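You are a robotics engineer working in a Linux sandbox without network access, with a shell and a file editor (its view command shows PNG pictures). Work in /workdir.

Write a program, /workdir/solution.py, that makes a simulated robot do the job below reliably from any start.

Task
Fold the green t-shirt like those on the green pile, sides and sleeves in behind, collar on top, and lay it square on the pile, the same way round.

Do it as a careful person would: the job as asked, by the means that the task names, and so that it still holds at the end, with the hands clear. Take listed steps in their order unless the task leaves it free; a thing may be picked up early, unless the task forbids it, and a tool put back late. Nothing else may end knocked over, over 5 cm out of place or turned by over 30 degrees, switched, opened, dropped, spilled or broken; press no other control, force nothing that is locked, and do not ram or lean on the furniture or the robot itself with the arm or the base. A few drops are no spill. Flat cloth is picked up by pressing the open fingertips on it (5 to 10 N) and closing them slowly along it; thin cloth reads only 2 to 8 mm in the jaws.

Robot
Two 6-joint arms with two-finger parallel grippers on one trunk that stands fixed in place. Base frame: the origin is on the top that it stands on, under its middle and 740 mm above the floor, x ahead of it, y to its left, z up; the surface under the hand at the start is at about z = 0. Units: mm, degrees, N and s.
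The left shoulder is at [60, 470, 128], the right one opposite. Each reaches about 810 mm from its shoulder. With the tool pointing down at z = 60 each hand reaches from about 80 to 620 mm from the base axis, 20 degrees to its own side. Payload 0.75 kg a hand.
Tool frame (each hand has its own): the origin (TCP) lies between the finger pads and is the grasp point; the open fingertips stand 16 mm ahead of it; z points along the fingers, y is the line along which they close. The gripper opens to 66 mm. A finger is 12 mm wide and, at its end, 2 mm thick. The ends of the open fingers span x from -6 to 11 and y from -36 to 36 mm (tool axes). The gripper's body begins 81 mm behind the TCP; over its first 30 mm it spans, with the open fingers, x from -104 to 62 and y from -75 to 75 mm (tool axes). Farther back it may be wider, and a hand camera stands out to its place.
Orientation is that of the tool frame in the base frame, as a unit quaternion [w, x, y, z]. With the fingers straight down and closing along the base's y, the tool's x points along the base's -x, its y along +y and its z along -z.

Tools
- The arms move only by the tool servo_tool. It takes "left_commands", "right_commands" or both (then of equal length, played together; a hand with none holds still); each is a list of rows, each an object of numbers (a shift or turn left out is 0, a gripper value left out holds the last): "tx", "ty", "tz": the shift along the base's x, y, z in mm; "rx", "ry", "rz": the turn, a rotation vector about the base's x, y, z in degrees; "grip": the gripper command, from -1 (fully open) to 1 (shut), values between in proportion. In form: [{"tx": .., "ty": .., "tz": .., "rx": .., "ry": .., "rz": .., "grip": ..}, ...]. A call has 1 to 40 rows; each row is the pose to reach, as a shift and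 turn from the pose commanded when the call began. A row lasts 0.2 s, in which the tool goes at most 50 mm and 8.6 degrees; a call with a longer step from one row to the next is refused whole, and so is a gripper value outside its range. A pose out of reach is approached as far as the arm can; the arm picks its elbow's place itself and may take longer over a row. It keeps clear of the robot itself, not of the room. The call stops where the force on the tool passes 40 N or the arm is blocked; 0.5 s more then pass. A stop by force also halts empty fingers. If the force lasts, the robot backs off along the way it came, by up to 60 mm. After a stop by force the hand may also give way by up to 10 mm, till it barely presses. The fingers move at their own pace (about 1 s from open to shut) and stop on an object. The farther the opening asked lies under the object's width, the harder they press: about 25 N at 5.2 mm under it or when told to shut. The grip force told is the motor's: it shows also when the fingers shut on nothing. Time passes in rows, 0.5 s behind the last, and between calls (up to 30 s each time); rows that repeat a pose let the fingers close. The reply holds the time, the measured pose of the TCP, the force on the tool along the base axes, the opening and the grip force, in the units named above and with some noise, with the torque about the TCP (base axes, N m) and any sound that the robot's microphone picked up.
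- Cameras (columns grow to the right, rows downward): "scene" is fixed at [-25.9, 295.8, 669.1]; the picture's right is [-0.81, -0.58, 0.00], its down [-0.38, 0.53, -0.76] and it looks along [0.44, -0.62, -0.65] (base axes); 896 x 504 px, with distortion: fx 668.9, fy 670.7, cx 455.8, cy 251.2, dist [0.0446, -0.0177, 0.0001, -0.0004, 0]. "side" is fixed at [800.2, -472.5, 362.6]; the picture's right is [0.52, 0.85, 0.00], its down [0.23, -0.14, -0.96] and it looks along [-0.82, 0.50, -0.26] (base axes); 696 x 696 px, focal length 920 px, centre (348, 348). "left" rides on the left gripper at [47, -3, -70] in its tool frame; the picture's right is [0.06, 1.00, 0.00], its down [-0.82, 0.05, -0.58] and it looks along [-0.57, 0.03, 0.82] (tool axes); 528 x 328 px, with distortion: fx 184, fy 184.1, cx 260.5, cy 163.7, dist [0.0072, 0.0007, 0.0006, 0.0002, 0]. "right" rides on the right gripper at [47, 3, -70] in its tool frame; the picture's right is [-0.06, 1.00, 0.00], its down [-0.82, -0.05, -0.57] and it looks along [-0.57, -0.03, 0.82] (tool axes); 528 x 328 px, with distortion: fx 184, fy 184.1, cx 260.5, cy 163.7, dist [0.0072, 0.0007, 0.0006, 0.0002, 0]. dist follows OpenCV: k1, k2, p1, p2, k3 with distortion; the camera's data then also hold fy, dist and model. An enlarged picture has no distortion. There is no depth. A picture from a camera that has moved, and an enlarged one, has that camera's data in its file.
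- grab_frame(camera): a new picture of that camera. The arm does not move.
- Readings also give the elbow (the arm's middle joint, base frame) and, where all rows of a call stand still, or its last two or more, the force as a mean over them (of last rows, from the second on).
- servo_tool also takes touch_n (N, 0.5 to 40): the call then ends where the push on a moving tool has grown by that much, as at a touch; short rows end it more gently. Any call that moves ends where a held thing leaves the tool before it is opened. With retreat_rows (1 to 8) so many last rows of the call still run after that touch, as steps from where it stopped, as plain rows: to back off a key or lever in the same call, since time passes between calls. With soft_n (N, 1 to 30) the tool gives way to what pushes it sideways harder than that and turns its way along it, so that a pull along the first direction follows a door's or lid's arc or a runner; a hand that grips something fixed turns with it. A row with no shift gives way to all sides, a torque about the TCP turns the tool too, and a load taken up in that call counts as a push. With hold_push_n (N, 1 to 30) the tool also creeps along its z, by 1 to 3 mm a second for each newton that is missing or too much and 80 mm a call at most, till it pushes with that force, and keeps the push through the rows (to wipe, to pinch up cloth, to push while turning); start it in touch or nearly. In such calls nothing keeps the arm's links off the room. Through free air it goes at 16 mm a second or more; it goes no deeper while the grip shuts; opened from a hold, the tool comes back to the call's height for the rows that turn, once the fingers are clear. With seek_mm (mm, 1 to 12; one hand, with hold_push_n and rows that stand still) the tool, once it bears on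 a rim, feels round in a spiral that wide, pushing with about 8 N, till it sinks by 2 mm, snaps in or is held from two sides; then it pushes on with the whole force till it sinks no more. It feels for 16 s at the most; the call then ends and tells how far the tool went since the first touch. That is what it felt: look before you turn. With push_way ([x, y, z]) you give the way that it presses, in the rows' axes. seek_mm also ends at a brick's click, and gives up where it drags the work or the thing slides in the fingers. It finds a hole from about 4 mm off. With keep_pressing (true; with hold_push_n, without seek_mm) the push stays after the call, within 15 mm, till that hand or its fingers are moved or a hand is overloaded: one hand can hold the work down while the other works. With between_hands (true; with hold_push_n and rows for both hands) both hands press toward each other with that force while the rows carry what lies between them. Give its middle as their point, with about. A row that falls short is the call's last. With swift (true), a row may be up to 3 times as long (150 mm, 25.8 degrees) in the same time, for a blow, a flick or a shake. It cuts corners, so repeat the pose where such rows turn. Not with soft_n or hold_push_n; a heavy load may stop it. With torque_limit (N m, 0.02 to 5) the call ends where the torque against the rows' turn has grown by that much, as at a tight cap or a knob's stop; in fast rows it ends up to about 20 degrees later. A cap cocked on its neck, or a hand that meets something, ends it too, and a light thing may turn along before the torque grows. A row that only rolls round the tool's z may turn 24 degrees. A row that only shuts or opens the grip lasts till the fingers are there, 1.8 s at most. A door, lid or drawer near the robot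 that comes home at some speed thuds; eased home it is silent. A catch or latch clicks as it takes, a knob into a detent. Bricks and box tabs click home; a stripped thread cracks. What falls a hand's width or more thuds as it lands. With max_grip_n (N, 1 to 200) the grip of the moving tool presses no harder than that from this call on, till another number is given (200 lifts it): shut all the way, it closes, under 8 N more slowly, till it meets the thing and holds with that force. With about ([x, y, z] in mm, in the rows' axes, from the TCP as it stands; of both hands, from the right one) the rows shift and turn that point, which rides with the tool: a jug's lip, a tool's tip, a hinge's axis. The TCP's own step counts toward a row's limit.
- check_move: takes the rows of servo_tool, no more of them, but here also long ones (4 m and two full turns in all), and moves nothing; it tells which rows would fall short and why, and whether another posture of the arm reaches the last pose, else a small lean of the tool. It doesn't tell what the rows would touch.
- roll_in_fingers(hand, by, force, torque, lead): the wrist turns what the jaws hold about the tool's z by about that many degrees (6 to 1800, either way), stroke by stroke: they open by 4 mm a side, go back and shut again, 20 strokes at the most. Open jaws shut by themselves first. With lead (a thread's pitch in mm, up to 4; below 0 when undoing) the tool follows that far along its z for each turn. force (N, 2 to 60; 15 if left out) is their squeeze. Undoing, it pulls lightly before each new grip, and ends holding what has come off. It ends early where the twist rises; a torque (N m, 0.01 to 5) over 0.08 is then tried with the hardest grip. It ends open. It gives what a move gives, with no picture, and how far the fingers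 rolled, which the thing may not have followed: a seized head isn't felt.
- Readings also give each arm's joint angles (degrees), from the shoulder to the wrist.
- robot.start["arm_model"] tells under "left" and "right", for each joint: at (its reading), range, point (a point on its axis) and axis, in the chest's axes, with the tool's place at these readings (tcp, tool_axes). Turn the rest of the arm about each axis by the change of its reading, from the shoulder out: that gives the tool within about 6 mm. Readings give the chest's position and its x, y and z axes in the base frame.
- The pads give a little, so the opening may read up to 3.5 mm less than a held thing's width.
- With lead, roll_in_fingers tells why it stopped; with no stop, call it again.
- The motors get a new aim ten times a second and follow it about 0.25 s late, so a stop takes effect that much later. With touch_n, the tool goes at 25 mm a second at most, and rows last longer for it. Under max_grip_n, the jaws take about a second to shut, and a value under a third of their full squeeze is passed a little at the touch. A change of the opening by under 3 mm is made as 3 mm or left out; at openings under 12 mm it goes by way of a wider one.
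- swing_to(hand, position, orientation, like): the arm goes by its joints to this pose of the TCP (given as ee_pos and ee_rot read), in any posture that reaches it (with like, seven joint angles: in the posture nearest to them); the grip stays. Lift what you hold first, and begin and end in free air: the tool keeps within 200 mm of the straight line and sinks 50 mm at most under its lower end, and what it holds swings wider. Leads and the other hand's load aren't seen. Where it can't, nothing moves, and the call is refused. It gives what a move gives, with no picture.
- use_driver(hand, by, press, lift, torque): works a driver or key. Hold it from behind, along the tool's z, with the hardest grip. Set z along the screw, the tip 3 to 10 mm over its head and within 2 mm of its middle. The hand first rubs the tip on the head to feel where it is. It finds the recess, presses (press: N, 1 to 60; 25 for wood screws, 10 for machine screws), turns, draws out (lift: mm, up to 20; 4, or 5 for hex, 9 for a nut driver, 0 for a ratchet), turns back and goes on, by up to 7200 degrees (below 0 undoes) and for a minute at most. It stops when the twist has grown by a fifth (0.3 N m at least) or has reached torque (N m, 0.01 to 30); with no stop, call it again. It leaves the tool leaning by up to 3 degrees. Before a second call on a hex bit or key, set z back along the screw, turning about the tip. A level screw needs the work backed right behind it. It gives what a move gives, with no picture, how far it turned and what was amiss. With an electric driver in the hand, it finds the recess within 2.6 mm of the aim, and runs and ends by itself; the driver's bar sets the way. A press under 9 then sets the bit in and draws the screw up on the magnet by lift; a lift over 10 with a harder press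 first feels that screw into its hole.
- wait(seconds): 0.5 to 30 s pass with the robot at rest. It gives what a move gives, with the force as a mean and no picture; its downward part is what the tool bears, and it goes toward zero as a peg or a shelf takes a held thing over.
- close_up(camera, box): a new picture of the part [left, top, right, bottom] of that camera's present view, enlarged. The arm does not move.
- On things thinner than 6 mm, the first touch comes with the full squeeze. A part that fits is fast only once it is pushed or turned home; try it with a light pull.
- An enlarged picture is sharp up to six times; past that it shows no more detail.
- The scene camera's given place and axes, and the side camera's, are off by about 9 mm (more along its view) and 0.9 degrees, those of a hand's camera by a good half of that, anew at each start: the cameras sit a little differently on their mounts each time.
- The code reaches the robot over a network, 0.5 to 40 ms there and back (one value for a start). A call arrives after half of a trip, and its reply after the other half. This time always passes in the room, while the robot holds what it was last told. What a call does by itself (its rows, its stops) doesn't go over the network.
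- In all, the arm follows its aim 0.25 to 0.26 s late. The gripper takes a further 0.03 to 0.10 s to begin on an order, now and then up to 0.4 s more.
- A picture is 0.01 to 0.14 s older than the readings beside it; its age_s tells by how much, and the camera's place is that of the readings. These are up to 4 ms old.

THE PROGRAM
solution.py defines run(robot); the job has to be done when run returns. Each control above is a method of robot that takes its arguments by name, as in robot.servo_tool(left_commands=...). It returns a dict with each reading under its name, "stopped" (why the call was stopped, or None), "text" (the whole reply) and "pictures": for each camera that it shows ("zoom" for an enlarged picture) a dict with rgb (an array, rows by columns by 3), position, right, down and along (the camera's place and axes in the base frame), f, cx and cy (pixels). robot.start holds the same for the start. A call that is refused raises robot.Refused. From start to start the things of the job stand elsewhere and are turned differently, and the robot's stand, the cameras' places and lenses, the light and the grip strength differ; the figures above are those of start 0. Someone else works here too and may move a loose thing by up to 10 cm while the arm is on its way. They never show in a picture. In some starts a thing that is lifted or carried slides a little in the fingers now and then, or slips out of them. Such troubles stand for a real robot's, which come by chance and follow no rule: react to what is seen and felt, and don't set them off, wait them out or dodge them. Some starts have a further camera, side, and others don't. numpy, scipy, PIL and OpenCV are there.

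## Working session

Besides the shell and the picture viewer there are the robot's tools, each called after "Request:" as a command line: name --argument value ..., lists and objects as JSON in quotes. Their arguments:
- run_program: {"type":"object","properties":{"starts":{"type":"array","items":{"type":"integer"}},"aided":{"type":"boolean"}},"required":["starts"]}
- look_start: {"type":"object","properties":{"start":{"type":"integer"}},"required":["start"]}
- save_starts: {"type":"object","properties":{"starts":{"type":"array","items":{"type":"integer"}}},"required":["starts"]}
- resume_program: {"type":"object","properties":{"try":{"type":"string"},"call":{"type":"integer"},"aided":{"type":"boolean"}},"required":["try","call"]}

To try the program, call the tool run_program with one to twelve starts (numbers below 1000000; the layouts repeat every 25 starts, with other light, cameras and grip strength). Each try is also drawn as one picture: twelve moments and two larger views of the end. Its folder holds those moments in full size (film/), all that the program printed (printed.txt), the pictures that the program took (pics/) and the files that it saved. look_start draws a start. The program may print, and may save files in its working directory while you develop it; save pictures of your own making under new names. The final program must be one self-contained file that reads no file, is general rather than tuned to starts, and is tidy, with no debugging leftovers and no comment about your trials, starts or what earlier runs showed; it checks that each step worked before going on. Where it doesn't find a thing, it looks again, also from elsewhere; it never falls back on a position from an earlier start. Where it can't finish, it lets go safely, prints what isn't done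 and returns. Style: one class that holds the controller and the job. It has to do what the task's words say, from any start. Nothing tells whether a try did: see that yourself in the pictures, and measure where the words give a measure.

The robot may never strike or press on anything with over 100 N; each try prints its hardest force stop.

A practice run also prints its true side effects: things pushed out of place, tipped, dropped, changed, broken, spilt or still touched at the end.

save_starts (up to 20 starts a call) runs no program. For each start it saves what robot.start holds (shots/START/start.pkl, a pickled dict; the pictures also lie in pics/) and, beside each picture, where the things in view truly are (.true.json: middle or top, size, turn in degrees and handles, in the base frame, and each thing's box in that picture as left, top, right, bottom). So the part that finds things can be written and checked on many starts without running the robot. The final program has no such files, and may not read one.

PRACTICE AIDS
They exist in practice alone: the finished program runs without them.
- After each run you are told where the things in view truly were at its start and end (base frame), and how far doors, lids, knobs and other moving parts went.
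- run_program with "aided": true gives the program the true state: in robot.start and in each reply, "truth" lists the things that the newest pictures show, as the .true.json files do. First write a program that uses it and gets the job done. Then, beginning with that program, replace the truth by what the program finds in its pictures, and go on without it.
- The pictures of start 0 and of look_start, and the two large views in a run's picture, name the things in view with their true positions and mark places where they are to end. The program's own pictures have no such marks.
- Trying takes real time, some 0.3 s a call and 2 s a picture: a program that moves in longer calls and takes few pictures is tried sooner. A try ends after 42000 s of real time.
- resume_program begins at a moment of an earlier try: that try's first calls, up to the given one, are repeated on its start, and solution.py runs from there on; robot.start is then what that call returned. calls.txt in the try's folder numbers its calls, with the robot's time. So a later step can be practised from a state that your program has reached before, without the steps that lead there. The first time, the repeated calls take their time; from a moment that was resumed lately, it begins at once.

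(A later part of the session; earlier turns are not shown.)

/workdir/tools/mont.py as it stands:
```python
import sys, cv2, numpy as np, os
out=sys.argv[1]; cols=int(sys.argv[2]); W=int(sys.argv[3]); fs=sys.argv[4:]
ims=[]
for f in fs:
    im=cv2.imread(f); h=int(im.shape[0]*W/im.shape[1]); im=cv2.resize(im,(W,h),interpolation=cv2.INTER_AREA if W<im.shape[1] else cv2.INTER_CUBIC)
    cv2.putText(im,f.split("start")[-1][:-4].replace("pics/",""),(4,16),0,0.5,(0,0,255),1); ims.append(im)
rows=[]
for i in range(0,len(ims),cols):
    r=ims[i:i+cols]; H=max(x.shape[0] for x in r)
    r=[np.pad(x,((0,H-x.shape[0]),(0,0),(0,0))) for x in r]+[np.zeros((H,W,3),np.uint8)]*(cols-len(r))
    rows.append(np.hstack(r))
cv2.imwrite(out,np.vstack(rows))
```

```bash
cd /workdir && python3 tools/prepost.py 070 072 074 084 086 2>&1 | cut -c1-200
```

```text
261 pk 192 | laid R  -1   2   0 L   6   8   0 | pre R  -1   2   0 L   6   8   0 | post R  -0   2   0 L   4   6  -1 | collar [1] neck 2
262 pk 183 | laid R   0  -4  -6 L   0   2  -6 | pre R   0  -4  -6 L   0   2  -6 | post R   0  -2  -4 L   0   0  -7 | collar [0] neck -3
263 pk 183 | laid R   4   0  -4 L   2   4  -3 | pre R   4   0  -4 L   2   4  -3 | post R   2  -0  -6 L   2   4  -2 | collar [1] neck -2
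264 pk 192 | laid R  10   8   5 L   0   4  -4 | pre R  10   8   5 L   0   4  -4 | post R   6   4   2 L   0   4  -2 | collar [-5] neck 0
265 pk 172 | laid R  -5  -2 -18 L  14  10  -9 | pre R  -5  -2 -18 L  14  10  -9 | post R  -5  -2  -6 L  14  11  -7 | collar [9] neck 14
266 pk 175 | laid R   2 -37  -4 L  -8 -10 -15 | pre R   2 -37  -4 L  -8 -10 -15 | post R   2  -0  -6 L -10  -8 -14 | collar [-8] neck -10
267 pk 187 | laid R   2   1  -3 L   6   8   4 | pre R   2   1  -3 L   6   8   4 | post R   0   0  -2 L   6   8   4 | collar [-1] neck 1
268 pk 195 | laid R  -6  -6 -16 L  22  20  22 | pre R   4  -2 -10 L  12  10  10 | post R  -0  -4 -13 L  12  12  14 | collar [22  4] neck 7
269 pk 186 | laid R   4   6   2 L   6   1  -9 | pre R   4   6   2 L   6   1  -9 | post R   4   4   1 L   4   2  -7 | collar [-1] neck -0
270 pk 187 | laid R  -2  -2  -6 L  10  10   1 | pre R  -2  -2  -6 L  10  10   1 | post R  -2  -2  -7 L  10  10   4 | collar [4] neck 4
271 pk 183 | laid R   4   0  -2 L   0   2  -6 | pre R   4   0  -2 L   0   2  -6 | post R   2  -2  -6 L   0   4  -4 | collar [-2] neck -1
272 pk 182 | laid R -10 -10  -3 L   5   0  -6 | pre R -10 -10  -3 L   5   0  -6 | post R  -8  -5  -4 L   2   0  -6 | collar [-2] neck -1
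273 pk 193 | laid R   0   0  -4 L   6  10   6 | pre R   0   0  -4 L   6  10   6 | post R  -2   0  -4 L   6   9   4 | collar [2] neck 3
274 pk 179 | laid R   4   0  -8 L  -7  -2  -4 | pre R   4   0  -8 L  -7  -2  -4 | post R   2   0  -8 L  -9 -24  -4 | collar [-7] neck -10
275 pk 187 | laid R -10 -12 -16 L  16  16  10 | pre R  -6  -9 -15 L  13  12   3 | post R  -6  -9 -14 L  12  12   3 | collar [21 -2] neck -0
276 pk 184 | laid R   6   6   8 L   1 -10 -14 | pre R   6   6   8 L   1 -10 -14 | post R   5   4   6 L   2 -10 -16 | collar [-12] neck -11
277 pk 195 | laid R -10  -6   2 L  34  25   5 | pre R  -4   0   4 L  20  12  -7 | post R  -3  -0   2 L  17  10  -5 | collar [37 21 10] neck 16
278 pk 188 | laid R   6  10   8 L  10   8  -8 | pre R   6  10   8 L  10   8  -8 | post R   2   6   5 L  14  10  -7 | collar [-2] neck 0
279 pk 186 | laid R   2   2   4 L   0  -2  -8 | pre R   2   2   4 L   0  -2  -8 | post R   2  -0  -0 L  -2   0  -4 | collar [-3] neck -6
280 pk 176 | laid R  -2  -6 -12 L  -2 -21  -1 | pre R  -2  -6 -12 L  -2 -21  -1 | post R  -2  -4 -12 L  -4 -19   1 | collar [1] neck -1
281 pk 179 | laid R  -2  -4  -4 L   2   0 -10 | pre R  -2  -4  -4 L   2   0 -10 | post R   2  -2  -4 L  -0  -0  -8 | collar [1] neck -4
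282 pk 171 | laid R   2 -10  -8 L  -8  -8 -14 | pre R   2 -10  -8 L  -8  -8 -14 | post R   2  -2  -7 L -10  -8 -14 | collar [-10] neck -12
283 pk 186 | laid R   8   8   2 L  -6  -2  -6 | pre R   8   8   2 L  -6  -2  -6 | post R   6   8   2 L  -6  -2  -6 | collar [-9] neck -11
284 pk 179 | laid R   8   6   0 L -10  -6 -14 | pre R   2   2   0 L -10  -2 -12 | post R   3   4  -4 L -12  -2 -10 | collar [-20 -10] neck -12
285 pk 181 | laid R   4  -2  -8 L  -8-176 -10 | pre R   4  -2  -8 L  -8-176 -10 | post R   2  -4  -6 L  -8-113  -8 | collar [-8] neck -7
286 pk 180 | laid R   8   4  -2 L  -6  -2  -4 | pre R  -2 -32  -4 L   2   2  -4 | post R   2   2  -4 L  -4   0  -4 | collar [-23 -11] neck -12
287 pk 193 | laid R  -4  -4 -10 L  14  16  10 | pre R  -4  -4 -10 L  14  16  10 | post R  -5  -4 -10 L  15  16  12 | collar [10] neck 12
288 pk 178 | laid R   0  -5 -13 L  -2 -36   2 | pre R   0  -5 -13 L  -2 -36   2 | post R  -1  -4 -11 L  -2-171   0 | collar [0] neck 2
289 pk 195 | laid R  22  20  18 L   0  -2 -12 | pre R  14  16  17 L   4   0 -12 | post R  12  14  11 L   4   2  -8 | collar [-25 -14] neck -12
290 pk 179 | laid R   6   4  -6 L  -8  -6 -12 | pre R   6   4  -6 L  -8  -6 -12 | post R   4   1  -2 L  -6  -4 -14 | collar [-11] neck -8
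291 pk 180 | laid R  -2  -4 -14 L   0   4   4 | pre R  -2  -4 -14 L   0   4   4 | post R  -2  -4 -14 L   2   4   4 | collar [-1] neck -4
292 pk 190 | laid R -10  -2  -2 L  26  16  -3 | pre R  -2   4   2 L   9   6  -8 | post R  -7  -2  -2 L  17  12  -4 | collar [28 11] neck 18
293 pk 179 | laid R  -2 -12  -2 L   0  -4 -14 | pre R  -2 -12  -2 L   0  -4 -14 | post R  -2  -3  -4 L   0  -4 -14 | collar [-6] neck -6
294 pk 193 | laid R   4  -2  -4 L  12  12   4 | pre R   4  -2  -4 L  12  12   4 | post R   2   0  -4 L  14  12   4 | collar [7] neck 6
295 pk 182 | laid R  -2  -2  -2 L  -3  -4  -8 | pre R  -2  -2  -2 L  -3  -4  -8 | post R  -3  -4  -4 L  -2  -4  -7 | collar [-3] neck 1
296 pk 189 | laid R  11   6   2 L  -2  -2  -4 | pre R  11   6   2 L  -2  -2  -4 | post R   8   6   2 L  -4  -2  -4 | collar [-6] neck -6
297 pk 180 | laid R  -0  -0 -10 L   4  10   4 | pre R  -0  -0 -10 L   4  10   4 | post R  -0  -1 -10 L   3  10   4 | collar [-6] neck -9
298 pk 184 | laid R   2   4   2 L   0   0  -4 | pre R   2   4   2 L   0   0  -4 | post R   0   0  -2 L   0   2  -2 | collar [-3] neck 1
299 pk 192 | laid R   2  -2  -4 L   8   4  -0 | pre R   2  -2  -4 L   8   4  -0 | post R   2   0  -2 L   8   6   2 | collar [0] neck -2
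300 pk 174 | laid R  -2-124  -4 L   1  -8 -14 | pre R  -8-170  -4 L   4  -6 -12 | post R  -4-133  -6 L   2  -6 -11 | collar [-16 -10] neck -11
301 pk 179 | laid R  16  12   6 L  -8 -10 -10 | pre R  10   2   0 L  -2  -2  -6 | post R   9   4  -2 L  -2  -2  -4 | collar [-19  -4] neck -7
302 pk 183 | laid R  -8   0   3 L  11   4  -8 | pre R  -8   0   3 L  11   4  -8 | post R  -6   0  -2 L  10   3  -7 | collar [6] neck 7
303 pk 179 | laid R  -2  -4 -15 L   6   6   2 | pre R  -2  -4 -15 L   6   6   2 | post R  -2  -4 -14 L   5   6   3 | collar [4] neck 2
304 pk 181 | laid R   0  -4 -15 L   3  10   6 | pre R   0  -4 -15 L   3  10   6 | post R  -0  -4 -14 L  -1   9  10 | collar [-10] neck -11
305 pk 174 | laid R  -2  -8 -14 L   2   4  -2 | pre R  -2  -8 -14 L   2   4  -2 | post R  -2  -8 -14 L   2   4   0 | collar [1] neck -2
306 pk 180 | laid R   4 -66   0 L  -6  -8 -10 | pre R   4 -30   0 L  -4  -7 -10 | post R   2 -83  -2 L  -4  -6  -8 | collar [-12 -12] neck -8
307 pk 177 | laid R   0  -4  -8 L  -4  -4  -6 | pre R   0  -4  -8 L  -4  -4  -6 | post R   2  -2 -10 L  -6  -4  -4 | collar [-7] neck -8
308 pk 172 | laid R  -6-114 -12 L   2  -4  -6 | pre R  -6-114 -12 L   2  -4  -6 | post R  -2 -89 -10 L  -2  -4  -8 | collar [-10] neck -11
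309 pk 174 | laid R  10   6  -1 L -10 -10 -12 | pre R  -1 -19  -5 L  -4  -4 -10 | post R  -2  -7  -6 L  -5  -4 -10 | collar [-21 -13  -8] neck -6
310 pk 181 | laid R   0   1 -10 L   6  14   8 | pre R   0   1 -10 L   6  14   8 | post R   2   2  -9 L   5  12   8 | collar [10] neck -9
311 pk 172 | laid R -10 -10 -14 L  20  14   4 | pre R -10 -10 -13 L  18  11  -0 | post R  -6  -8 -12 L  16  10   2 | collar [44 10] neck 10
312 pk 192 | laid R  -6  -6 -10 L  12  12   8 | pre R  -6  -6 -10 L  12  12   8 | post R  -6  -4 -10 L  12  12   8 | collar [9] neck 7
313 pk 187 | laid R  15  12   6 L -10  -5  -4 | pre R  15  12   6 L -10  -5  -4 | post R  12  11   4 L -10  -2  -2 | collar [-9] neck -11
314 pk 185 | laid R  -2  -0  -0 L   8   4  -8 | pre R  -2  -0  -0 L   8   4  -8 | post R  -2  -2  -4 L   6   4  -6 | collar [13] neck 11
315 pk 179 | laid R  -4  -6 -10 L  14  16   6 | pre R  -4  -6 -10 L  14  16   6 | post R  -6  -6 -12 L  15  16   6 | collar [7] neck 9
316 pk 173 | laid R  -8 -10 -12 L   6 -87  -8 | pre R  -8 -10 -12 L   6 -87  -8 | post R  -7  -8 -10 L   2   2 -10 | collar [8] neck 5
317 pk 173 | laid R  -1 -88  -7 L  -6  -6  -8 | pre R  -1 -88  -7 L  -6  -6  -8 | post R  -2 -64  -8 L  -4  -6  -8 | collar [-12] neck -10
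318 pk 175 | laid R  -6 -10 -16 L   6  10   2 | pre R  -6 -10 -16 L   6  10   2 | post R  -6 -10 -14 L   5   8   2 | collar [4] neck 4
319 pk 179 | laid R   4  -2 -10 L -10  -2  -2 | pre R   4  -2 -10 L -10  -2  -2 | post R   1  -4  -8 L -10  -2  -4 | collar [-13] neck -10
320 pk 185 | laid R   8   4  -1 L  -8  -2  -2 | pre R   6   4   0 L  -4  -1  -0 | post R   4   3  -4 L  -6  -0  -0 | collar [-13  -9] neck -9
bare mean R  -4  -7  -9 L  -4  -6  -9 sd R   1   9   1 L   1   1   1
laid mean R   1  -8  -5 L   3  -3  -3 sd R   7  26   7 L   9  27   7
pre mean R   1  -9  -5 L   3  -3  -4 sd R   5  29   7 L   7  27   6
post mean R   0  -7  -5 L   2  -3  -3 sd R   4  24   6 L   8  28   7
```

```bash
cd /workdir && sed -n 132,172p runs/086_start315/calls.txt | cut -c1-260; ls -d runs/*/ | sed 's/_start.*//' | uniq -c | tail -50 | column -c 160; cat tools/ld.py tools/skew.py tools/sn.py
```

```text
132 196.9 s grab_frame
133 196.9 s grab_frame
134 198.3 s servo_tool
135 199.2 s servo_tool
136 207.6 s servo_tool
137 208.7 s servo_tool
138 213.4 s servo_tool
139 217.0 s servo_tool
140 219.7 s servo_tool
141 222.2 s servo_tool
142 223.2 s servo_tool
143 224.7 s servo_tool
144 225.4 s servo_tool
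145 227.0 s servo_tool
146 228.5 s servo_tool
147 229.9 s servo_tool
148 231.2 s servo_tool
149 232.2 s servo_tool
150 233.6 s servo_tool
151 234.3 s servo_tool
152 235.8 s servo_tool
153 236.9 s servo_tool
154 239.0 s servo_tool
155 242.1 s servo_tool
156 243.1 s wait
157 243.1 s grab_frame
158 246.0 s servo_tool
159 249.3 s servo_tool
160 250.4 s servo_tool
161 251.9 s servo_tool
162 252.9 s servo_tool
163 254.2 s servo_tool
164 255.6 s servo_tool
165 256.8 s servo_tool
166 258.2 s servo_tool
167 261.1 s servo_tool
168 262.1 s wait
169 262.2 s grab_frame
170 263.3 s servo_tool
import pickle, cv2, numpy as np
def load(f):
    D=pickle.load(open(f,'rb'))
    for c,r,p in D: p['rgb']=cv2.imdecode(p['rgb'],1)
    return D
def rays(p,uv):
    uv=np.asarray(uv,np.float64).reshape(-1,1,2)
    K=np.array([[p['f'],0,p['cx']],[0,p.get('fy',p['f']),p['cy']],[0,0,1]])
    n=cv2.undistortPoints(uv,K,np.array(p.get('dist',np.zeros(5)),float)).reshape(-1,2)
    return np.c_[n,np.ones(len(n))]
def axes(p): return np.array([p['right'],p['down'],p['along']],float).T
def project(p,X,R=None,c=None):
    R=axes(p) if R is None else R; c=np.array(p['position']) if c is None else c
    q=(X-c)@R; z=np.maximum(q[:,2],1e-3); x=q[:,0]/z; y=q[:,1]/z
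    k1,k2,p1,p2,k3=p.get('dist',np.zeros(5)); r2=np.minimum(x*x+y*y,4); s=1+k1*r2+k2*r2*r2
    xd=x*s+2*p1*x*y+p2*(r2+2*x*x); yd=y*s+p1*(r2+2*y*y)+2*p2*x*y
    return np.c_[p['f']*xd+p['cx'],p.get('fy',p['f'])*yd+p['cy']]
def ortho(p,z=3,R=None,c=None,x=(600,0),y=(550,-450),s=1.):
    xs=np.arange(x[0],x[1],-s); ys=np.arange(y[0],y[1],-s)
    Y,X=np.meshgrid(ys,xs); uv=project(p,np.c_[X.ravel(),Y.ravel(),np.full(X.size,z)],R,c).astype(np.float32).reshape(*X.shape,2)
    return cv2.remap(p['rgb'],uv[...,0],uv[...,1],cv2.INTER_LINEAR)
import sys,glob,re,pickle,numpy as np
np.set_printoptions(precision=0,suppress=True,linewidth=200)
rows=[]
for run in sys.argv[1:]:
  for d in glob.glob(f'/workdir/runs/{run}_start*'):
    try: V=pickle.load(open(d+'/views.pkl','rb'))
    except Exception: continue
    L=open(d+'/log.txt').read().split('\n')
    rel=[l for l in L if l.startswith('  REL sm')]
    if not rel: continue
    c=np.array([[float(x) for x in p.split(',')] for p in rel[-1].split()[2:6]])
    c=c[np.lexsort((c[:,1],c[:,0]>0))]; 
    nr,nl=sorted(c[c[:,0]<0],key=lambda p:p[1]); fr,fl=sorted(c[c[:,0]>0],key=lambda p:p[1])
    side=np.degrees(np.arctan2((fr+fl-nr-nl)[1],(fr+fl-nr-nl)[0])); end=-np.degrees(np.arctan2((nl+fl-nr-fr)[0],(nl+fl-nr-fr)[1]))
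    i=max(k for k,l in enumerate(L) if l.startswith('BOX S2'))
    b=[l for l in L[:i] if l.startswith('BOX pile')][-1]; p=[l for l in L[:i] if l.startswith('  PILE pile')]
    num=lambda s:[float(x) for x in re.findall(r'-?\d+\.?\d*',s)]
    b=num(b); p=num(p[-1]) if p else [0]*6
    # truth of the pile after the lay
    tops=[]
    for v,e,t in V:
        P=sorted([q for q in t if q['name'].startswith('folded')],key=lambda q:-q['centre'][2]); S=[q for q in t if q['name']=='green t-shirt']
        if P and S and S[0]['centre'][2]>35: tops.append([*P[0]['centre'][:2],P[0]['yaw']-90])
    s2=num(L[i][6:])
    rows.append((b[0],f"{d[-11:]} meas {np.array(b[:3])} true {np.array(p[:3])} after {np.array(tops[0]) if tops else ''} packet h {s2[2]:5.1f} L {s2[3]:.0f} W {s2[4]:.0f}| side {side:5.1f} end {end:5.1f} near {(nr+nl)/2} far {(fr+fl)/2}"))
for r in sorted(rows): print(r[1])
import sys,glob,re,numpy as np
for d in sorted(glob.glob(f'/workdir/runs/{sys.argv[1]}_start*'),key=lambda d:int(d.split('start')[1])):
    L=open(d+'/log.txt').read().split('\n'); g=lambda k:[l for l in L if l.startswith(k)]
    if not g('BOX S2'): continue
    out=f"{d.split('start')[1]} {g('VAR')[0][4:]} T{g('TOP')[0][4:6]} "+re.sub(r'.*L (\d+)\S* W (\d+).*',r'\1x\2',g('BOX S2')[-1])+' '+'W'*len(g('WEAK'))
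    p0=None
    for l in g('  SNAP'):
        f=l.split('|'); name=f[0].split()[1]; P=lambda s:np.array([[float(x) for x in p.split(',')] for p in s.split()[1:]])
        pile=np.array([float(x) for x in re.findall(r'-?\d+\.?\d*',f[6])]); 
        if p0 is None: p0=pile; out+=f' x{pile[0]:.0f}'
        if name not in sys.argv[2:]: continue
        c=P(f[1]); n=P(f[4])[0]; c=c[np.argsort(c[:,0])]; near,far=c[:2],c[2:]
        out+=f"\n    {name:4s} near {near[:,0].mean():4.0f} [{near[:,1].min():4.0f} {near[:,1].max():4.0f}] far {far[:,0].mean():4.0f} [{far[:,1].min():4.0f} {far[:,1].max():4.0f}] neck {n[0]:4.0f},{n[1]:3.0f},{n[2]:3.0f} top{f[5][4:7]} moved {np.linalg.norm((pile-p0)[:2]):.0f}"+(f[7] if name=='laid' else '')
    print(out)bash: column: command not found
```

```bash
cd /workdir && ls runs/*/v*laid_scene.jpg | tail -30; ls runs/*/v*hang_scene.jpg | wc -l
```

```text
runs/020_start102/v10_laid_scene.jpg
runs/020_start103/v10_laid_scene.jpg
runs/020_start109/v10_laid_scene.jpg
runs/020_start111/v10_laid_scene.jpg
runs/020_start112/v10_laid_scene.jpg
runs/020_start113/v10_laid_scene.jpg
runs/020_start114/v10_laid_scene.jpg
runs/020_start115/v10_laid_scene.jpg
runs/020_start118/v10_laid_scene.jpg
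runs/020_start120/v10_laid_scene.jpg
runs/020_start121/v10_laid_scene.jpg
runs/021_start125/v16_laid_scene.jpg
runs/021_start135/v16_laid_scene.jpg
runs/021_start137/v16_laid_scene.jpg
runs/021_start141/v16_laid_scene.jpg
runs/021_start143/v16_laid_scene.jpg
runs/021_start149/v16_laid_scene.jpg
runs/021_start150/v16_laid_scene.jpg
runs/021_start160/v16_laid_scene.jpg
runs/021_start162/v16_laid_scene.jpg
runs/021_start166/v16_laid_scene.jpg
runs/021_start168/v16_laid_scene.jpg
runs/021_start174/v16_laid_scene.jpg
runs/022_start180/v15_laid_scene.jpg
runs/022_start181/v15_laid_scene.jpg
runs/022_start184/v17_laid_scene.jpg
runs/022_start188/v17_laid_scene.jpg
runs/022_start197/v17_laid_scene.jpg
runs/028_start215/v01_laid_scene.jpg
runs/031_start203/v01_laid_scene.jpg
89
```

```bash
cd /workdir && python3 tools/mont.py view/m.jpg 2 896 runs/022_start180/v*hang_scene.jpg runs/022_start180/v*laid_scene.jpg runs/022_start184/v*hang_scene.jpg runs/022_start184/v*laid_scene.jpg runs/022_start197/v*hang_scene.jpg runs/022_start197/v*laid_scene.jpg; ls -d runs/*/ | sed 's/_start.*//' | uniq -c | tail -64 | tr '\n' ' '
```

```text
     12 runs/014      12 runs/015      12 runs/016      12 runs/017      12 runs/018      12 runs/019      12 runs/020      12 runs/021       6 runs/022      12 runs/023       2 runs/025      12 runs/026       1 runs/028       1 runs/029       1 runs/030       1 runs/031       1 runs/032       1 runs/033       1 runs/034       1 runs/035       1 runs/036      12 runs/037      12 runs/039       1 runs/041       1 runs/042       1 runs/043       1 runs/044      12 runs/045       1 runs/047       1 runs/048       1 runs/049       1 runs/050       1 runs/051       1 runs/052       1 runs/053       1 runs/054       1 runs/055       1 runs/056       1 runs/057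       1 runs/058       1 runs/059       1 runs/060       1 runs/061       1 runs/062       1 runs/063       1 runs/064       1 runs/065       1 runs/066       1 runs/067       1 runs/068       1 runs/069      12 runs/070      12 runs/072      12 runs/074       1 runs/076       1 runs/077       1 runs/078       1 runs/079       1 runs/080       1 runs/081       1 runs/082       1 runs/083      12 runs/084      12 runs/086 
```

View /workdir/view/m.jpg

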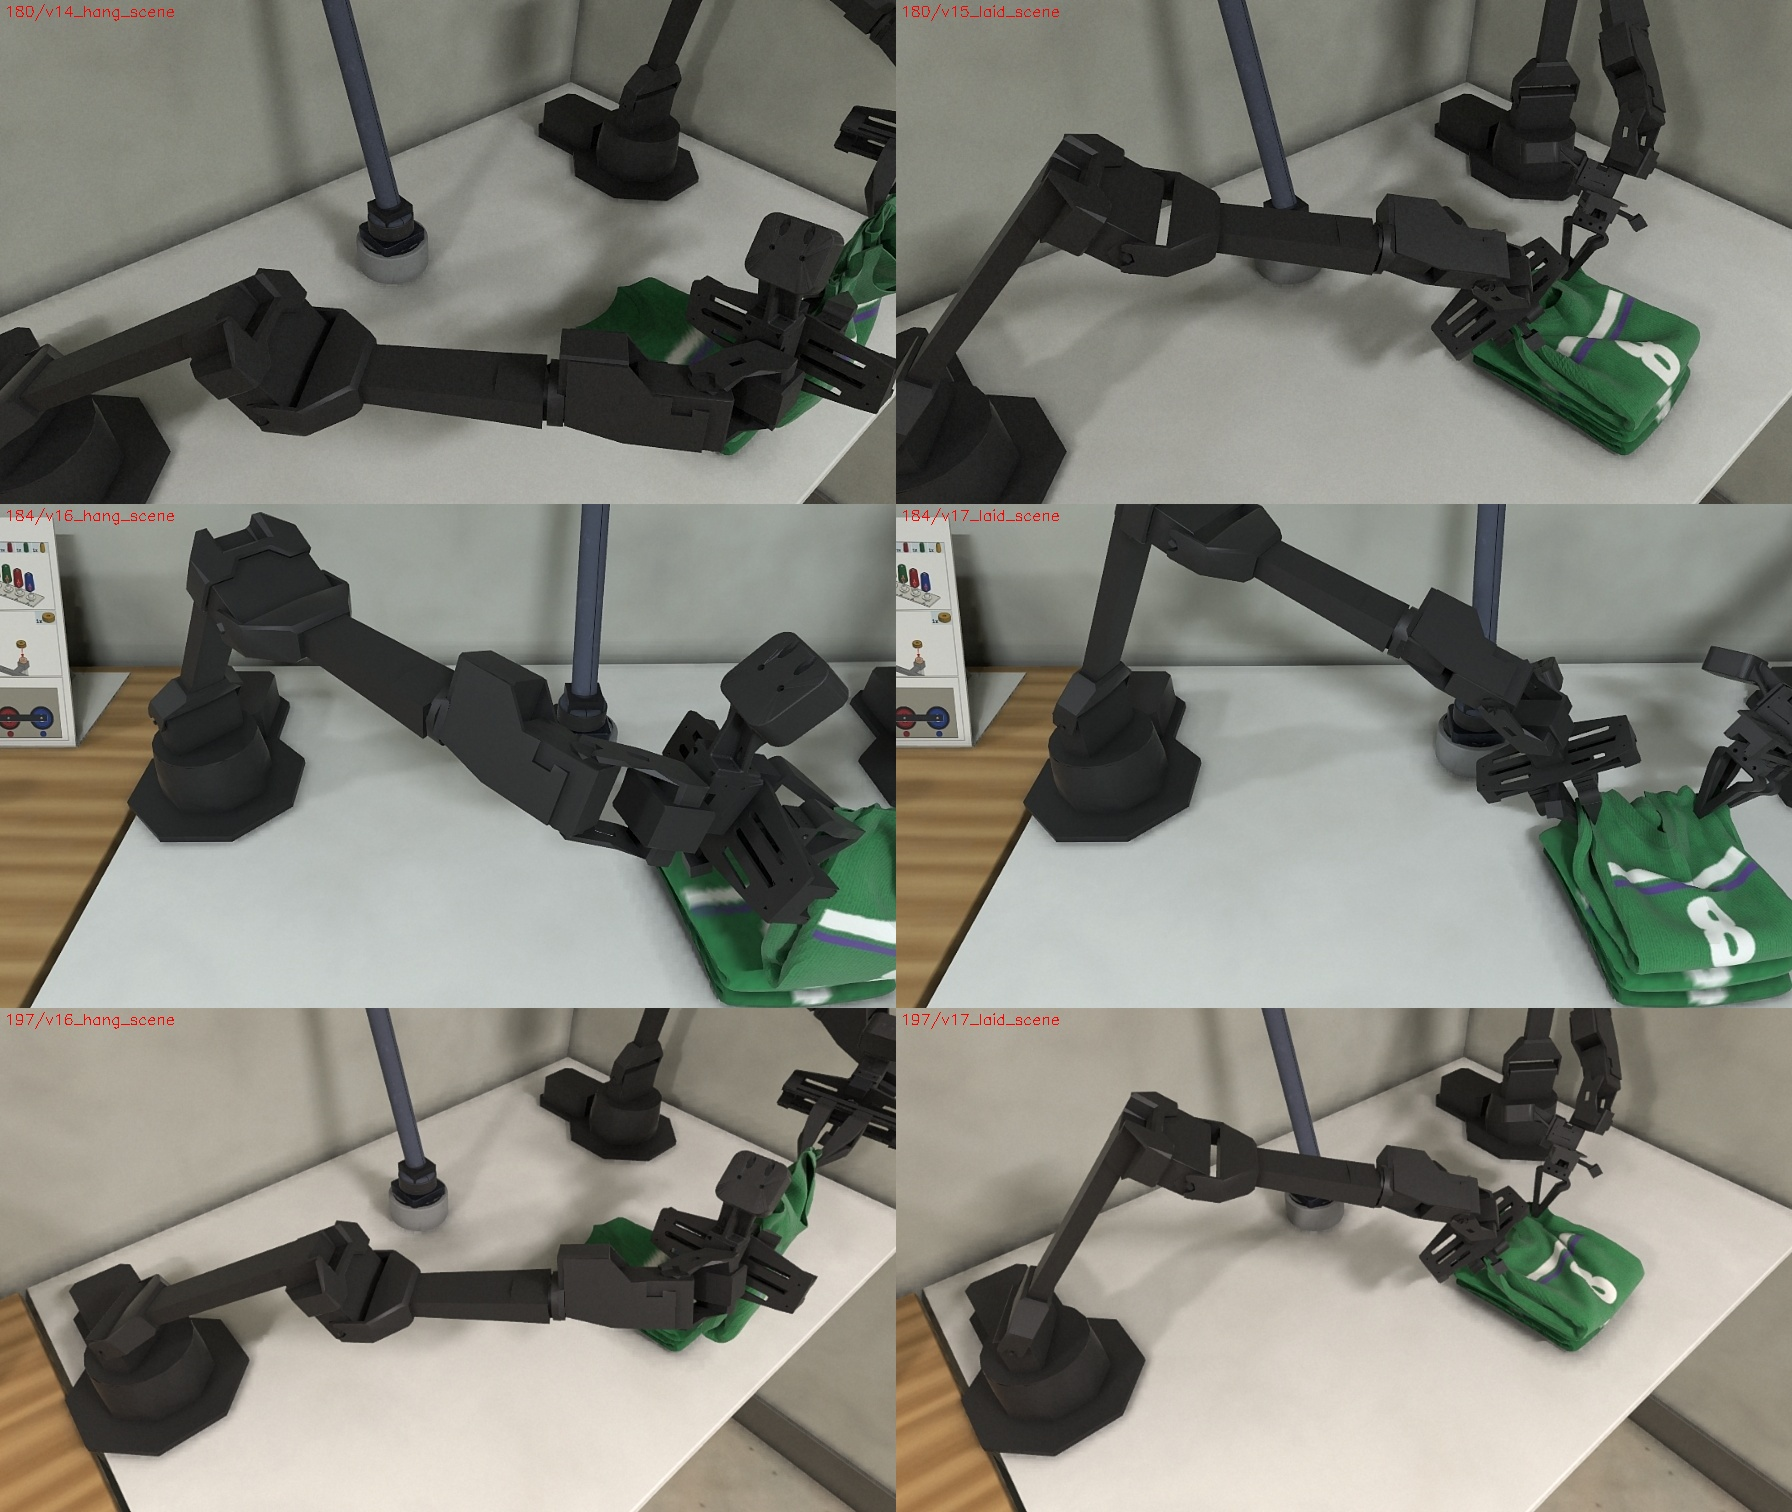

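```bash
cd /workdir && for r in 017 018 019 020 021 022 023 026 037 039 045; do d=$(ls -d runs/${r}_start* | head -1); echo $r $(ls $d | wc -l) $(grep -c SNAP $d/log.txt 2>/dev/null) $(grep -c REL $d/log.txt 2>/dev/null); done; d=$(ls -d runs/039_start* | head -1); grep -n -A45 "BOX S2" $d/log.txt | cut -c1-230 | tail -60; cat exp/states.py exp/res.py | head -120
```

```text
017 21 0 3
018 20 0 2
019 27 5 2
020 26 5 2
021 32 5 2
022 19 0 0
023 6
026 6
037 6
039 6
045 6
STATES= {268: {'links': {'left': [[60.2, 470.0, 127.8], 305.88007453902577, 299.99836666222035, 199.75720262358504], 'right': [[60.2, -470.0, 127.8], 305.87843990709774, 300.063426628438, 199.74128266334932]}, 'mount': {'left': [[0.06025935720449896, -0.8166932432195828, -0.5739172033915527, 47.64681877490216], [0.9981827522026652, 0.0493349436837853, 0.034601395012785426, -3.4791936330505493], [5.544739556444341e-05, -0.574959311439686, 0.8181820012163488, -69.61936420490619], [0.0, 0.0, 0.0, 1.0]], 'right': [[-0.059389215595888584, -0.8159405423782173, -0.5750773446889083, 48.00183180949182], [0.9982348058577774, -0.04879757650284775, -0.033853639413431086, 1.9565949141289707], [-0.00043982381803973176, -0.5760727626185683, 0.8173982987038941, -69.06812491500875], [0.0, 0.0, 0.0, 1.0]]}, 'errors': {'left': [-0.010682488447233702, 0.0005523886585017634, -0.008538965142856575, 0.01455541402554759, -0.013451517466510778, -0.039836794752107114, 0.0024164428764364763, 0.0030640127348763265, 0.00016797405522512172, 0.012737357169563743, -2.456293205612426, -4.254392824633497], 'right': [-0.0251215740692019, -0.0038847420104679373, 0.00036948717561827133, 0.045755036719843344, 0.015731952702281633, -0.05168551621982093, -0.0026457019657911583, -0.0024614686825017986, -0.004879382200090379, 1.3565862660618782,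 6.614004969060743, 2.378725028611299]}, 'top': 37.0, 'own': {'heading': 5.5, 'height': 27.0, 'middle': [406.2955659875776, 287.53694570787775], 'length': 223.53751412344872, 'width': 178.85805424275145}, 'home': {'heading': 6.5, 'height': 27.0, 'middle': [406.2278053605411, 288.0609549790954], 'length': 223.08913524039002, 'width': 176.72375817275346}, 'pile': {'heading': 9.5, 'height': 27.0, 'middle': [425.7494407108391, 145.1342203691308], 'length': 222.64130846405152, 'width': 177.86321778600526}, 'packet': {'heading': -5.0, 'height': 12.0, 'middle': [256.7734959470073, -132.18549404472276], 'length': 229.98536688852667, 'width': 194.01249688856834}, 'narrow': 183.02797613967272, 'clock': 163.9, 'call': 109, 'cam': [345.2, 139.9, 359.7]}, 275: {'links': {'left': [[60.0, 469.9, 127.9], 305.872931133175, 299.9363932569704, 199.65833315942515], 'right': [[60.0, -470.1, 127.9], 305.911441433628, 299.998033326887, 199.73156986315402]}, 'mount': {'left': [[0.05990586765367892, -0.8158948503224223, -0.5750885846876224, 47.65389160788476], [0.9982037326867377, 0.0485195876721388, 0.0351448098926398, -2.5794023986042376], [-0.0007714084029679061, -0.5761609521908597, 0.8173358930694267, -69.60131678273086], [0.0, 0.0, 0.0, 1.0]], 'right': [[-0.06114624353246727, -0.8164438724902573, -0.5741781430662259, 47.67260293697089], [0.998128316488776, -0.0505925818081968, -0.03435483210936921, 2.585906099324177], [-0.0010003625094306065, -0.5752041322340206, 0.8180092942844582, -69.96782130993785], [0.0, 0.0, 0.0, 1.0]]}, 'errors': {'left': [0.011899811990683644, 0.004394160107343145, -0.005933407021300213, -0.04992971156652691, 0.015520766866193064, 0.028764732514339714, 0.004372607499222236, -0.0014564902775343214, 0.000499309741155383, -0.23822511213655934, 0.4564807149066489, 1.1941768831577642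], 'right': [0.010286344288463329, 0.013509569909525985, -0.006439326346487535, -0.03895378050801137, 0.020786085937303116, -0.026863802804909034, -0.004574678420012994, 0.003683486854569702, -0.0008561750653014517, 4.324562167083584, 0.5753360162667274, 4.999899690424598]}, 'top': 43.0, 'own': {'heading': -9.0, 'height': 33.0, 'middle': [387.72445276915875, 280.5680327433616], 'length': 224.00000000000003, 'width': 177.00000000000003}, 'home': {'heading': -9.5, 'height': 33.0, 'middle': [388.0672683716775, 280.7244752027139], 'length': 222.27121291606161, 'width': 177.25902783333825}, 'pile': {'heading': 10.0, 'height': 33.0, 'middle': [382.3689787698494, 143.51650556301047], 'length': 221.5661981931181, 'width': 176.9332914338514}, 'packet': {'heading': -2.0, 'height': 12.0, 'middle': [260.36336111604464, -133.16530267770568], 'length': 225.70614492743795, 'width': 187.0516809670687}, 'narrow': 177.0, 'clock': 162.9, 'call': 109, 'cam': [313.2, 132.0, 367.5]}, 277: {'links': {'left': [[60.3, 470.1, 128.0], 305.87141089026284, 300.0011999976, 199.75857929010206], 'right': [[60.3, -469.9, 128.0], 305.8933474268442, 299.91965590804483, 199.73817862391755]}, 'mount': {'left': [[0.05994530012797206, -0.8160776027792261, -0.5748251101288807, 47.01634711523852], [0.9982010120662576, 0.04835022578096153, 0.03545412778266823, -2.6698213871491525], [-0.0011403957502108782, -0.575916315022454, 0.8175078578145232, -69.90440013118007], [0.0, 0.0, 0.0, 1.0]], 'right': [[-0.05840488635349406, -0.8168569936540669, -0.5738758760990693, 47.36225035971802], [0.9982924564855065, -0.04720258745502972, -0.034410566134284976, 3.7487691595447927], [0.001020085372488183, -0.5749057032731449, 0.8182190365481868, -69.59255686243921], [0.0, 0.0, 0.0, 1.0]]}, 'errors': {'left': [0.0015639097460096035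, 0.006898575199302794, -0.007890864551504622, 0.05393591747344172, 0.05066010721054324, -0.014904129217393085, -0.0007260823095093045, -1.0726375269284674e-05, -0.0015621560370892942, 1.6957994817733073, 1.502054159153133, -2.9185841408695206], 'right': [-0.011472913230642935, 0.00510052254143678, -0.0035225857442935265, 0.08463509137773446, -0.028259436014823697, -0.03224055134853381, -0.003924188074168164, -0.009134919006584339, -0.006325622480922887, -3.502882809597255, 3.8711290667245684, 4.183344348800368]}, 'top': 37.0, 'own': {'heading': -3.5, 'height': 27.0, 'middle': [243.41033288969933, 276.7021304228584], 'length': 224.7794246869836, 'width': 179.00779455071222}, 'home': {'heading': -3.0, 'height': 27.0, 'middle': [243.49268394355897, 276.89844241719493], 'length': 224.76220223541964, 'width': 177.94416008325885}, 'pile': {'heading': 9.5, 'height': 27.0, 'middle': [246.0404636222248, 148.50376273228122], 'length': 225.55616489876792, 'width': 178.8215031521547}, 'packet': {'heading': -1.0, 'height': 12.0, 'middle': [260.89216393513516, -133.14618505559187], 'length': 231.01272349158148, 'width': 195.70345393070582}, 'narrow': 189.0, 'clock': 164.8, 'call': 109, 'cam': [164.6, 127.1, 359.6]}, 286: {'links': {'left': [[60.1, 470.0, 128.1], 305.9040862754207, 299.93467622133994, 199.66316635774365], 'right': [[60.1, -470.0, 128.1], 305.9200876045899, 299.9682983250064, 199.73557519881123]}, 'mount': {'left': [[0.05831011383603063, -0.8171975045422031, -0.573400531212192, 48.26133130965309], [0.9982983799406138, 0.04803393532783049, 0.033061846059578105, -2.784704816638971], [0.0005246259377442811, -0.5743526613735823, 0.8186078091129524, -69.79791772899875], [0.0, 0.0, 0.0, 1.0]], 'right': [[-0.060656976961938204, -0.8161841699714736, -0.5745991053193661, 47.74875081742317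], [0.998156321617452, -0.048349669483928576, -0.036691512314327435, 2.169201095097037], [0.002165354695314931, -0.575765325587406, 0.817612133649123, -69.46546884592851], [0.0, 0.0, 0.0, 1.0]]}, 'errors': {'left': [-0.016237264234362083, 0.007069284263309528, -0.005536326490082292, 0.015150330643620718, 0.004323198855323371, 0.027612715690499893, -0.0014857600034278082, -0.0032947052647224776, -0.003350791435804979, 4.7865056250393865, -3.552556939545254, -1.1948542850830892], 'right': [0.009543257495129853, 0.00014023339882033648, -0.0024207452388437683, -0.0327932637809523, 0.026535883638417548, 0.04176507211503759, -0.005644828222561426, 0.00636214225995377, 0.005693782786401849, 1.745907789745798, 3.6212507126154767, 0.02745737061778862]}, 'top': 41.0, 'own': {'heading': 3.0, 'height': 31.0, 'middle': [306.183427780203, 343.10761149060556], 'length': 220.45576953402445, 'width': 177.03794344504266}, 'home': {'heading': 2.5, 'height': 31.0, 'middle': [306.8849147541273, 342.47129120511113], 'length': 222.73534807559892, 'width': 179.35821377777557}, 'pile': {'heading': 8.5, 'height': 31.0, 'middle': [316.16629941290495, 144.53573865795627], 'length': 219.69675824198856, 'width': 175.78412027235834}, 'packet': {'heading': -4.0, 'height': 12.0, 'middle': [257.0640164903173, -134.75936179598017], 'length': 225.19386570314035, 'width': 180.10104336861946}, 'narrow': 173.0, 'clock': 168.1, 'call': 109, 'cam': [249.3, 134.3, 365.3]}, 287: {'links': {'left': [[60.2, 470.0, 128.0], 305.8514181755579, 300.0329481906946, 199.7682156900842], 'right': [[60.2, -470.0, 128.0], 305.8668664631722, 299.9407441479066, 199.73467400529125]}, 'mount': {'left': [[0.06046622589642414, -0.815218575902969, -0.5759882889682537, 46.692306846324016], [0.998169922998351, 0.049846141566198265, 0.034236924400848474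, -3.423120152849272], [0.0008002170390262133, -0.5770043636522145, 0.8167406711918985, -69.94991586691074], [0.0, 0.0, 0.0, 1.0]], 'right': [[-0.05944682980944143, -0.8154832474717874, -0.5757196778975646, 46.72230381569477], [0.9982311218402541, -0.048079746828224953, -0.03497092127013431, 3.038848092152648], [0.0008377440871070626, -0.5767802103382201, 0.816898945492674, -69.78797696184307], [0.0, 0.0, 0.0, 1.0]]}, 'errors': {'left': [-0.016323770520958437, 0.008579986876118197, -0.004967688004449528, 0.033562478931537076, 0.009236826377594907, 0.01728499982986366, -0.00042087882608565254, -0.0047697075323368185, -0.002964342633424673, 0.99124724171994, 3.374179760183049, 5.278207837388547], 'right': [-0.030507565395388132, -0.000946004963852234, -0.001814751085464573, 0.06805118433484962, 0.046210665335585294, -0.021339912534093983, 0.005506130482097207, -0.006991632225183273, -0.005178950145648347, -1.6597014657888034, 0.11226909980239907, -2.6665571570757023]}, 'top': 41.0, 'own': {'heading': 12.5, 'height': 31.0, 'middle': [388.26175755793327, 245.3721621991221], 'length': 222.6582513972919, 'width': 178.99135774226494}, 'home': {'heading': 12.0, 'height': 31.0, 'middle': [388.5998838288912, 245.2222948850109], 'length': 222.19795235589697, 'width': 178.59741341301373}, 'pile': {'heading': 9.5, 'height': 31.0, 'middle': [403.34375307271335, 145.31108294548574], 'length': 221.39292822244903, 'width': 178.51940817582116}, 'packet': {'heading': -4.5, 'height': 12.0, 'middle': [259.7945976027718, -128.89420219137546], 'length': 226.66319726331537, 'width': 192.63863718404914}, 'narrow': 185.28611922464705, 'clock': 165.0, 'call': 112, 'cam': [333.6, 136.3, 369.1]}, 289: {'links': {'left': [[60.0, 470.0, 128.0], 305.86665395233916, 300.01488296416227, 199.7591299540524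], 'right': [[60.0, -470.0, 128.0], 305.8846351159208, 299.9489623252596, 199.7421838270524]}, 'mount': {'left': [[0.06025437264807009, -0.815403954044227, -0.5757480371706242, 46.44912085297159], [0.9981830536751108, 0.049195682682226315, 0.034790460779634436, -3.0534766950550534], [-4.3961541173668833e-05, -0.5767982112788393, 0.8168866638236385, -70.02689092097978], [0.0, 0.0, 0.0, 1.0]], 'right': [[-0.06039757905582118, -0.8144612855375722, -0.577065808036381, 46.65790796685991], [0.9981734653317645, -0.05007248421650402, -0.0338005833080564, 3.4483536942640853], [-0.001365852031786357, -0.5780532507346309, 0.8159979005875896, -69.9173689504639], [0.0, 0.0, 0.0, 1.0]]}, 'errors': {'left': [0.023065289125129278, 0.0030093112961552845, 0.00048535534253883186, -0.03785536917912532, 0.026313144016079607, -0.044680255206593085, -0.003662039244755205, 0.005681883197417893, 0.0006959578579157712, 2.340703499936782, -0.2736127550234222, 0.989488427687419], 'right': [-0.028686962517854755, -0.01853474761460709, 0.0056267225061313085, 0.10210048356364877, -0.00932836485774864, -0.010003218354004079, 4.002688989155278e-05, 0.0031366910590708693, 0.0007506482982457052, 2.133479489695048, -4.8382128553002, -7.525569663261278]}, 'top': 37.0, 'own': {'heading': -2.5, 'height': 27.0, 'middle': [313.3240786524982, 268.2041259103533], 'length': 228.00000000000003, 'width': 181.00000000000006}, 'home': {'heading': -1.0, 'height': 27.0, 'middle': [313.70368335744183, 268.5587124843133], 'length': 227.68664521203507, 'width': 180.99003753458766}, 'pile': {'heading': 10.0, 'height': 27.0, 'middle': [318.79510646775077, 147.48699602975205], 'length': 225.7385629345221, 'width': 180.81544113291085}, 'packet': {'heading': -4.0, 'height': 12.0, 'middle': [255.8958283734744, -137.62991882736415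], 'length': 231.8768147421405, 'width': 195.8386615539201}, 'narrow': 185.21630959889796, 'clock': 166.3, 'call': 109, 'cam': [237.0, 131.0, 356.1]}, 292: {'links': {'left': [[60.0, 470.0, 128.0], 305.8526115631514, 299.98769974783966, 199.7591299540524], 'right': [[60.0, -470.0, 128.0], 305.8950473610189, 300.03463133445115, 199.7400560728869]}, 'mount': {'left': [[0.058102062132467394, -0.8165928672760048, -0.5742823691268155, 44.824234501307274], [0.9983106415746594, 0.047592458042304685, 0.033328979226539816, -2.302547379682352], [0.00011530284712075745, -0.5752486827898389, 0.8179785691898104, -67.33495583228768], [0.0, 0.0, 0.0, 1.0]], 'right': [[-0.061335560676215636, -0.8159543062595037, -0.5748534761946791, 47.50370601457439], [0.9981171136531922, -0.050383786806607905, -0.034981444504863436, 3.947207090462541], [-0.0004200347067089954, -0.575916698944907, 0.8175082748494028, -69.70005359442615], [0.0, 0.0, 0.0, 1.0]]}, 'errors': {'left': [0.008698918021088835, -0.009680989707834091, -0.01203683060941364, -0.060111042434349844, -0.017807418286857543, 0.019054626601002825, 0.001172611254912069, -0.0009062331053770982, -0.001046779996611677, 2.946513707987452, -6.300832292912291, -9.298814179544328], 'right': [-0.020806531387817167, 0.008259076693463836, 0.004131306534041015, 0.0029651085611333925, 0.013939289064795937, -0.0013809895377509037, -0.0024809750220038517, -0.0006877161739525951, -0.0005767849864814895, -0.09891026840576082, 1.7077382895309632, 8.44024155908566]}, 'top': 37.0, 'own': {'heading': 5.0, 'height': 27.0, 'middle': [366.47633100383746, 302.55693494844513], 'length': 225.502304700887, 'width': 178.89295905562605}, 'home': {'heading': 5.0, 'height': 27.0, 'middle': [366.5493864662715, 303.47158318377603], 'length': 225.03148917258187, 'width':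 177.72475874810974}, 'pile': {'heading': 9.0, 'height': 27.0, 'middle': [381.4811207550638, 153.7657539407305], 'length': 223.9109291002395, 'width': 176.20116639373154}, 'packet': {'heading': -4.5, 'height': 12.0, 'middle': [258.36439392339366, -121.73217020782026], 'length': 223.1001806812922, 'width': 190.0543552049252}, 'narrow': 179.54196306939312, 'clock': 164.3, 'call': 109, 'cam': [310.4, 135.4, 347.9]}, 294: {'links': {'left': [[60.0, 470.1, 128.1], 305.8277292856225, 300.0184327670552, 199.65352488749102], 'right': [[60.0, -469.9, 128.1], 305.8642018935854, 300.0270321154413, 199.7354750663988]}, 'mount': {'left': [[0.05782092584187741, -0.8173721549079984, -0.5732010998906436, 47.45463110627617], [0.9983267939713381, 0.04699871802855097, 0.033685797342239615, -3.5235331288950817], [-0.0005941158960047223, -0.574189760344721, 0.8187220322805379, -69.61452938041614], [0.0, 0.0, 0.0, 1.0]], 'right': [[-0.06147756930259829, -0.8170394041743478, -0.5732949681438605, 46.472685949008365], [0.9981083753347236, -0.0505686353140667, -0.03496404165926534, 2.5532248226652428], [-0.0004237444066431714, -0.5743600135358478, 0.818602709066968, -69.59131054729289], [0.0, 0.0, 0.0, 1.0]]}, 'errors': {'left': [-0.028412589329807884, 0.007206053911305675, -0.01620403911144723, 0.04714661583334898, -0.026917896582940956, -0.04607038732622301, -0.002603162370014624, 0.0019435275444635673, -0.0022621700765601198, 2.90619184932861, 5.700585852638817, 3.2767080908532735], 'right': [-0.02736510915507519, 0.0008051113252855886, 0.0002622012492415351, 0.0365038926678735, 0.02477479402401111, -0.044652766479334076, -0.003413999630177807, 0.00904537656719469, 0.0021743651110929327, 4.121286366925023, -1.0087477084086227, -2.0570770384919435]}, 'top': 41.0, 'own': {'heading': -31.5, 'height':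 31.0, 'middle': [359.2515426316336, 346.9315244988219], 'length': 224.0, 'width': 177.00000000000006}, 'home': {'heading': -32.0, 'height': 31.0, 'middle': [357.8768112998431, 348.97856978447595], 'length': 224.27450999994534, 'width': 179.0706001206866}, 'pile': {'heading': 9.5, 'height': 31.0, 'middle': [310.4309580633124, 149.1110344880718], 'length': 223.02740414654843, 'width': 176.25274206366683}, 'packet': {'heading': -2.5, 'height': 12.0, 'middle': [259.6933793379826, -134.6108715971771], 'length': 228.3974730574508, 'width': 193.85153077702216}, 'narrow': 185.2861192246471, 'clock': 168.7, 'call': 112, 'cam': [238.2, 141.1, 364.3]}}
class Res(V):
    def __init__(s,robot,n):
        S=STATES[n]; s.robot=robot; s.state=robot.start; s.t0=time.time(); s.f=open('log.txt','w'); s.k=0; s.views=[]; s.truth=[]
        s.links={h:(np.array(S['links'][h][0]),*S['links'][h][1:]) for h in HANDS}
        s.mount={h:np.array(S['mount'][h]) for h in HANDS}; s.errors={h:np.array(S['errors'][h]) for h in HANDS}
        s.aim={h:s.reading(h) for h in HANDS}; s.yaw={'left':-150.,'right':150.}; s.taken={}
        B=lambda d: SimpleNamespace(**{k:np.array(v) if k=='middle' else v for k,v in d.items()})
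        s.pile,s.home,s.at,s.packet=B(S['own']),B(S['home']),B(S['pile']),B(S['packet']); s.top=S['top']; s.n=0
    def shot(s,name,*cams):
        for c in cams:
            try: r=s.robot.grab_frame(camera=c); s.save(f'{name}_{c}',r['pictures'][c]['rgb']); s.truth=r.get('truth',[])
            except Exception as e: pass
    def near(s,name,cam):
        r=s.robot.grab_frame(camera=cam); p=r['pictures'][cam]
        q=np.r_[s.on_box(s.at,-60,0),s.top+15]-p['position']; z=q@p['along']
        x,y=p['cx']+p['f']*(q@p['right'])/z,p['cy']+p['f']*(q@p['down'])/z; w=p['f']*170/z
        H,W=p['rgb'].shape[:2]; box=[int(max(0,x-w)),int(max(0,y-.8*w)),int(min(W,x+w)),int(min(H,y+.7*w))]
        s.save(f'{name}_{cam}',s.robot.close_up(camera=cam,box=box)['pictures']['zoom']['rgb'])
    def snap(s,name):
        for c in('scene','side'):
            try: s.near(name,c)
            except Exception as e: s.log('no',c,str(e)[:80])
        r=s.robot.grab_frame(camera='scene'); s.truth=r.get('truth',[])
        S=[t for t in s.truth if t['name']=='green t-shirt']; p=s.at
        if S:
            t=S[0]; f=lambda q:np.round(np.c_[(np.array(q,ndmin=2)[:,:2]-p.middle)@s.axes(p.heading).T,np.array(q,ndmin=2)[:,2]])
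            g=lambda q:' '.join(f'{a:.0f},{b:.0f},{c:.0f}' for a,b,c in f(q))
            s.log('  SNAP',name,'| corners',g(t['corners']),'| own',g(t['own_corners']),'| mid',g(t['centre']),'| neck',g(t['neck']),'| top',t['top_z'],'| hands',g([s.where(h)[:3] for h in HANDS]))
    def release(s):
        path = (0, 0), (3, 4), (8, 8), (20, 12), (40, 16), (55, 34), (60, 70)
        left = s.way(s.at.heading + 90)
        s.go({hand: [s.aimed(hand) + np.r_[side * out * left, up, 0, 0, 0] for out, up in path]
                 for hand, side in SIDE.items()}, grips=dict.fromkeys(HANDS, [12, 24, 36]), free=False)
    def tips(f,view,pile,height):
        grid=f.grid(f.on_box(pile,-pile.length/2+20,0),pile.heading,60,90,1.0)
        cloth=f.plan_view(view,grid,height)[1]>0
        edge=np.where(cloth.any(axis=0),cloth.argmax(axis=0),len(cloth)).astype(float)
        edge=cv2.GaussianBlur(edge[None],(0,0),1.5)[0]; y=np.arange(-90,91)
        return np.array([y[s*y>10][edge[s*y>10].argmin()] for s in(-1,1)])
    def check(s):
        s.go({"right": [[300, -150, 200, 90, 0, 10]]})
        s.stage='sm'; w=s.inspect("left", s.at.middle, s.at.heading, s.top + 14, "pile")
        t=s.tips(w.view,s.at,s.top+14); s.log('TIPS',t); return t
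    def stroke(self, pile, along, strokes, deep=0):
        def both(k, above, moving=False, more=0):
            return {hand: [np.r_[self.on_box(pile, along, SIDE[hand] * ((ends[k] if k is not None else 100)+more)),
                                 self.top + STROKE - deep + above + moving * SAG[hand],
                                 pile.heading - 90 * SIDE[hand], -SIDE[hand] * 35 * self.way(pile.heading + 90)]]
                    for hand, ends in strokes.items()}
        self.go(both(None, 90, moving=True), grips=dict.fromkeys(strokes, 24))
        self.go(both(0, 40))
        for _ in range(2):
            self.go(both(0, 0), speed=12)
        self.go(both(1, 0, moving=True), speed=8)
        self.go(both(1, 85, moving=True, more=6))grep: runs/039_start237/log.txt: No such file or directory
```

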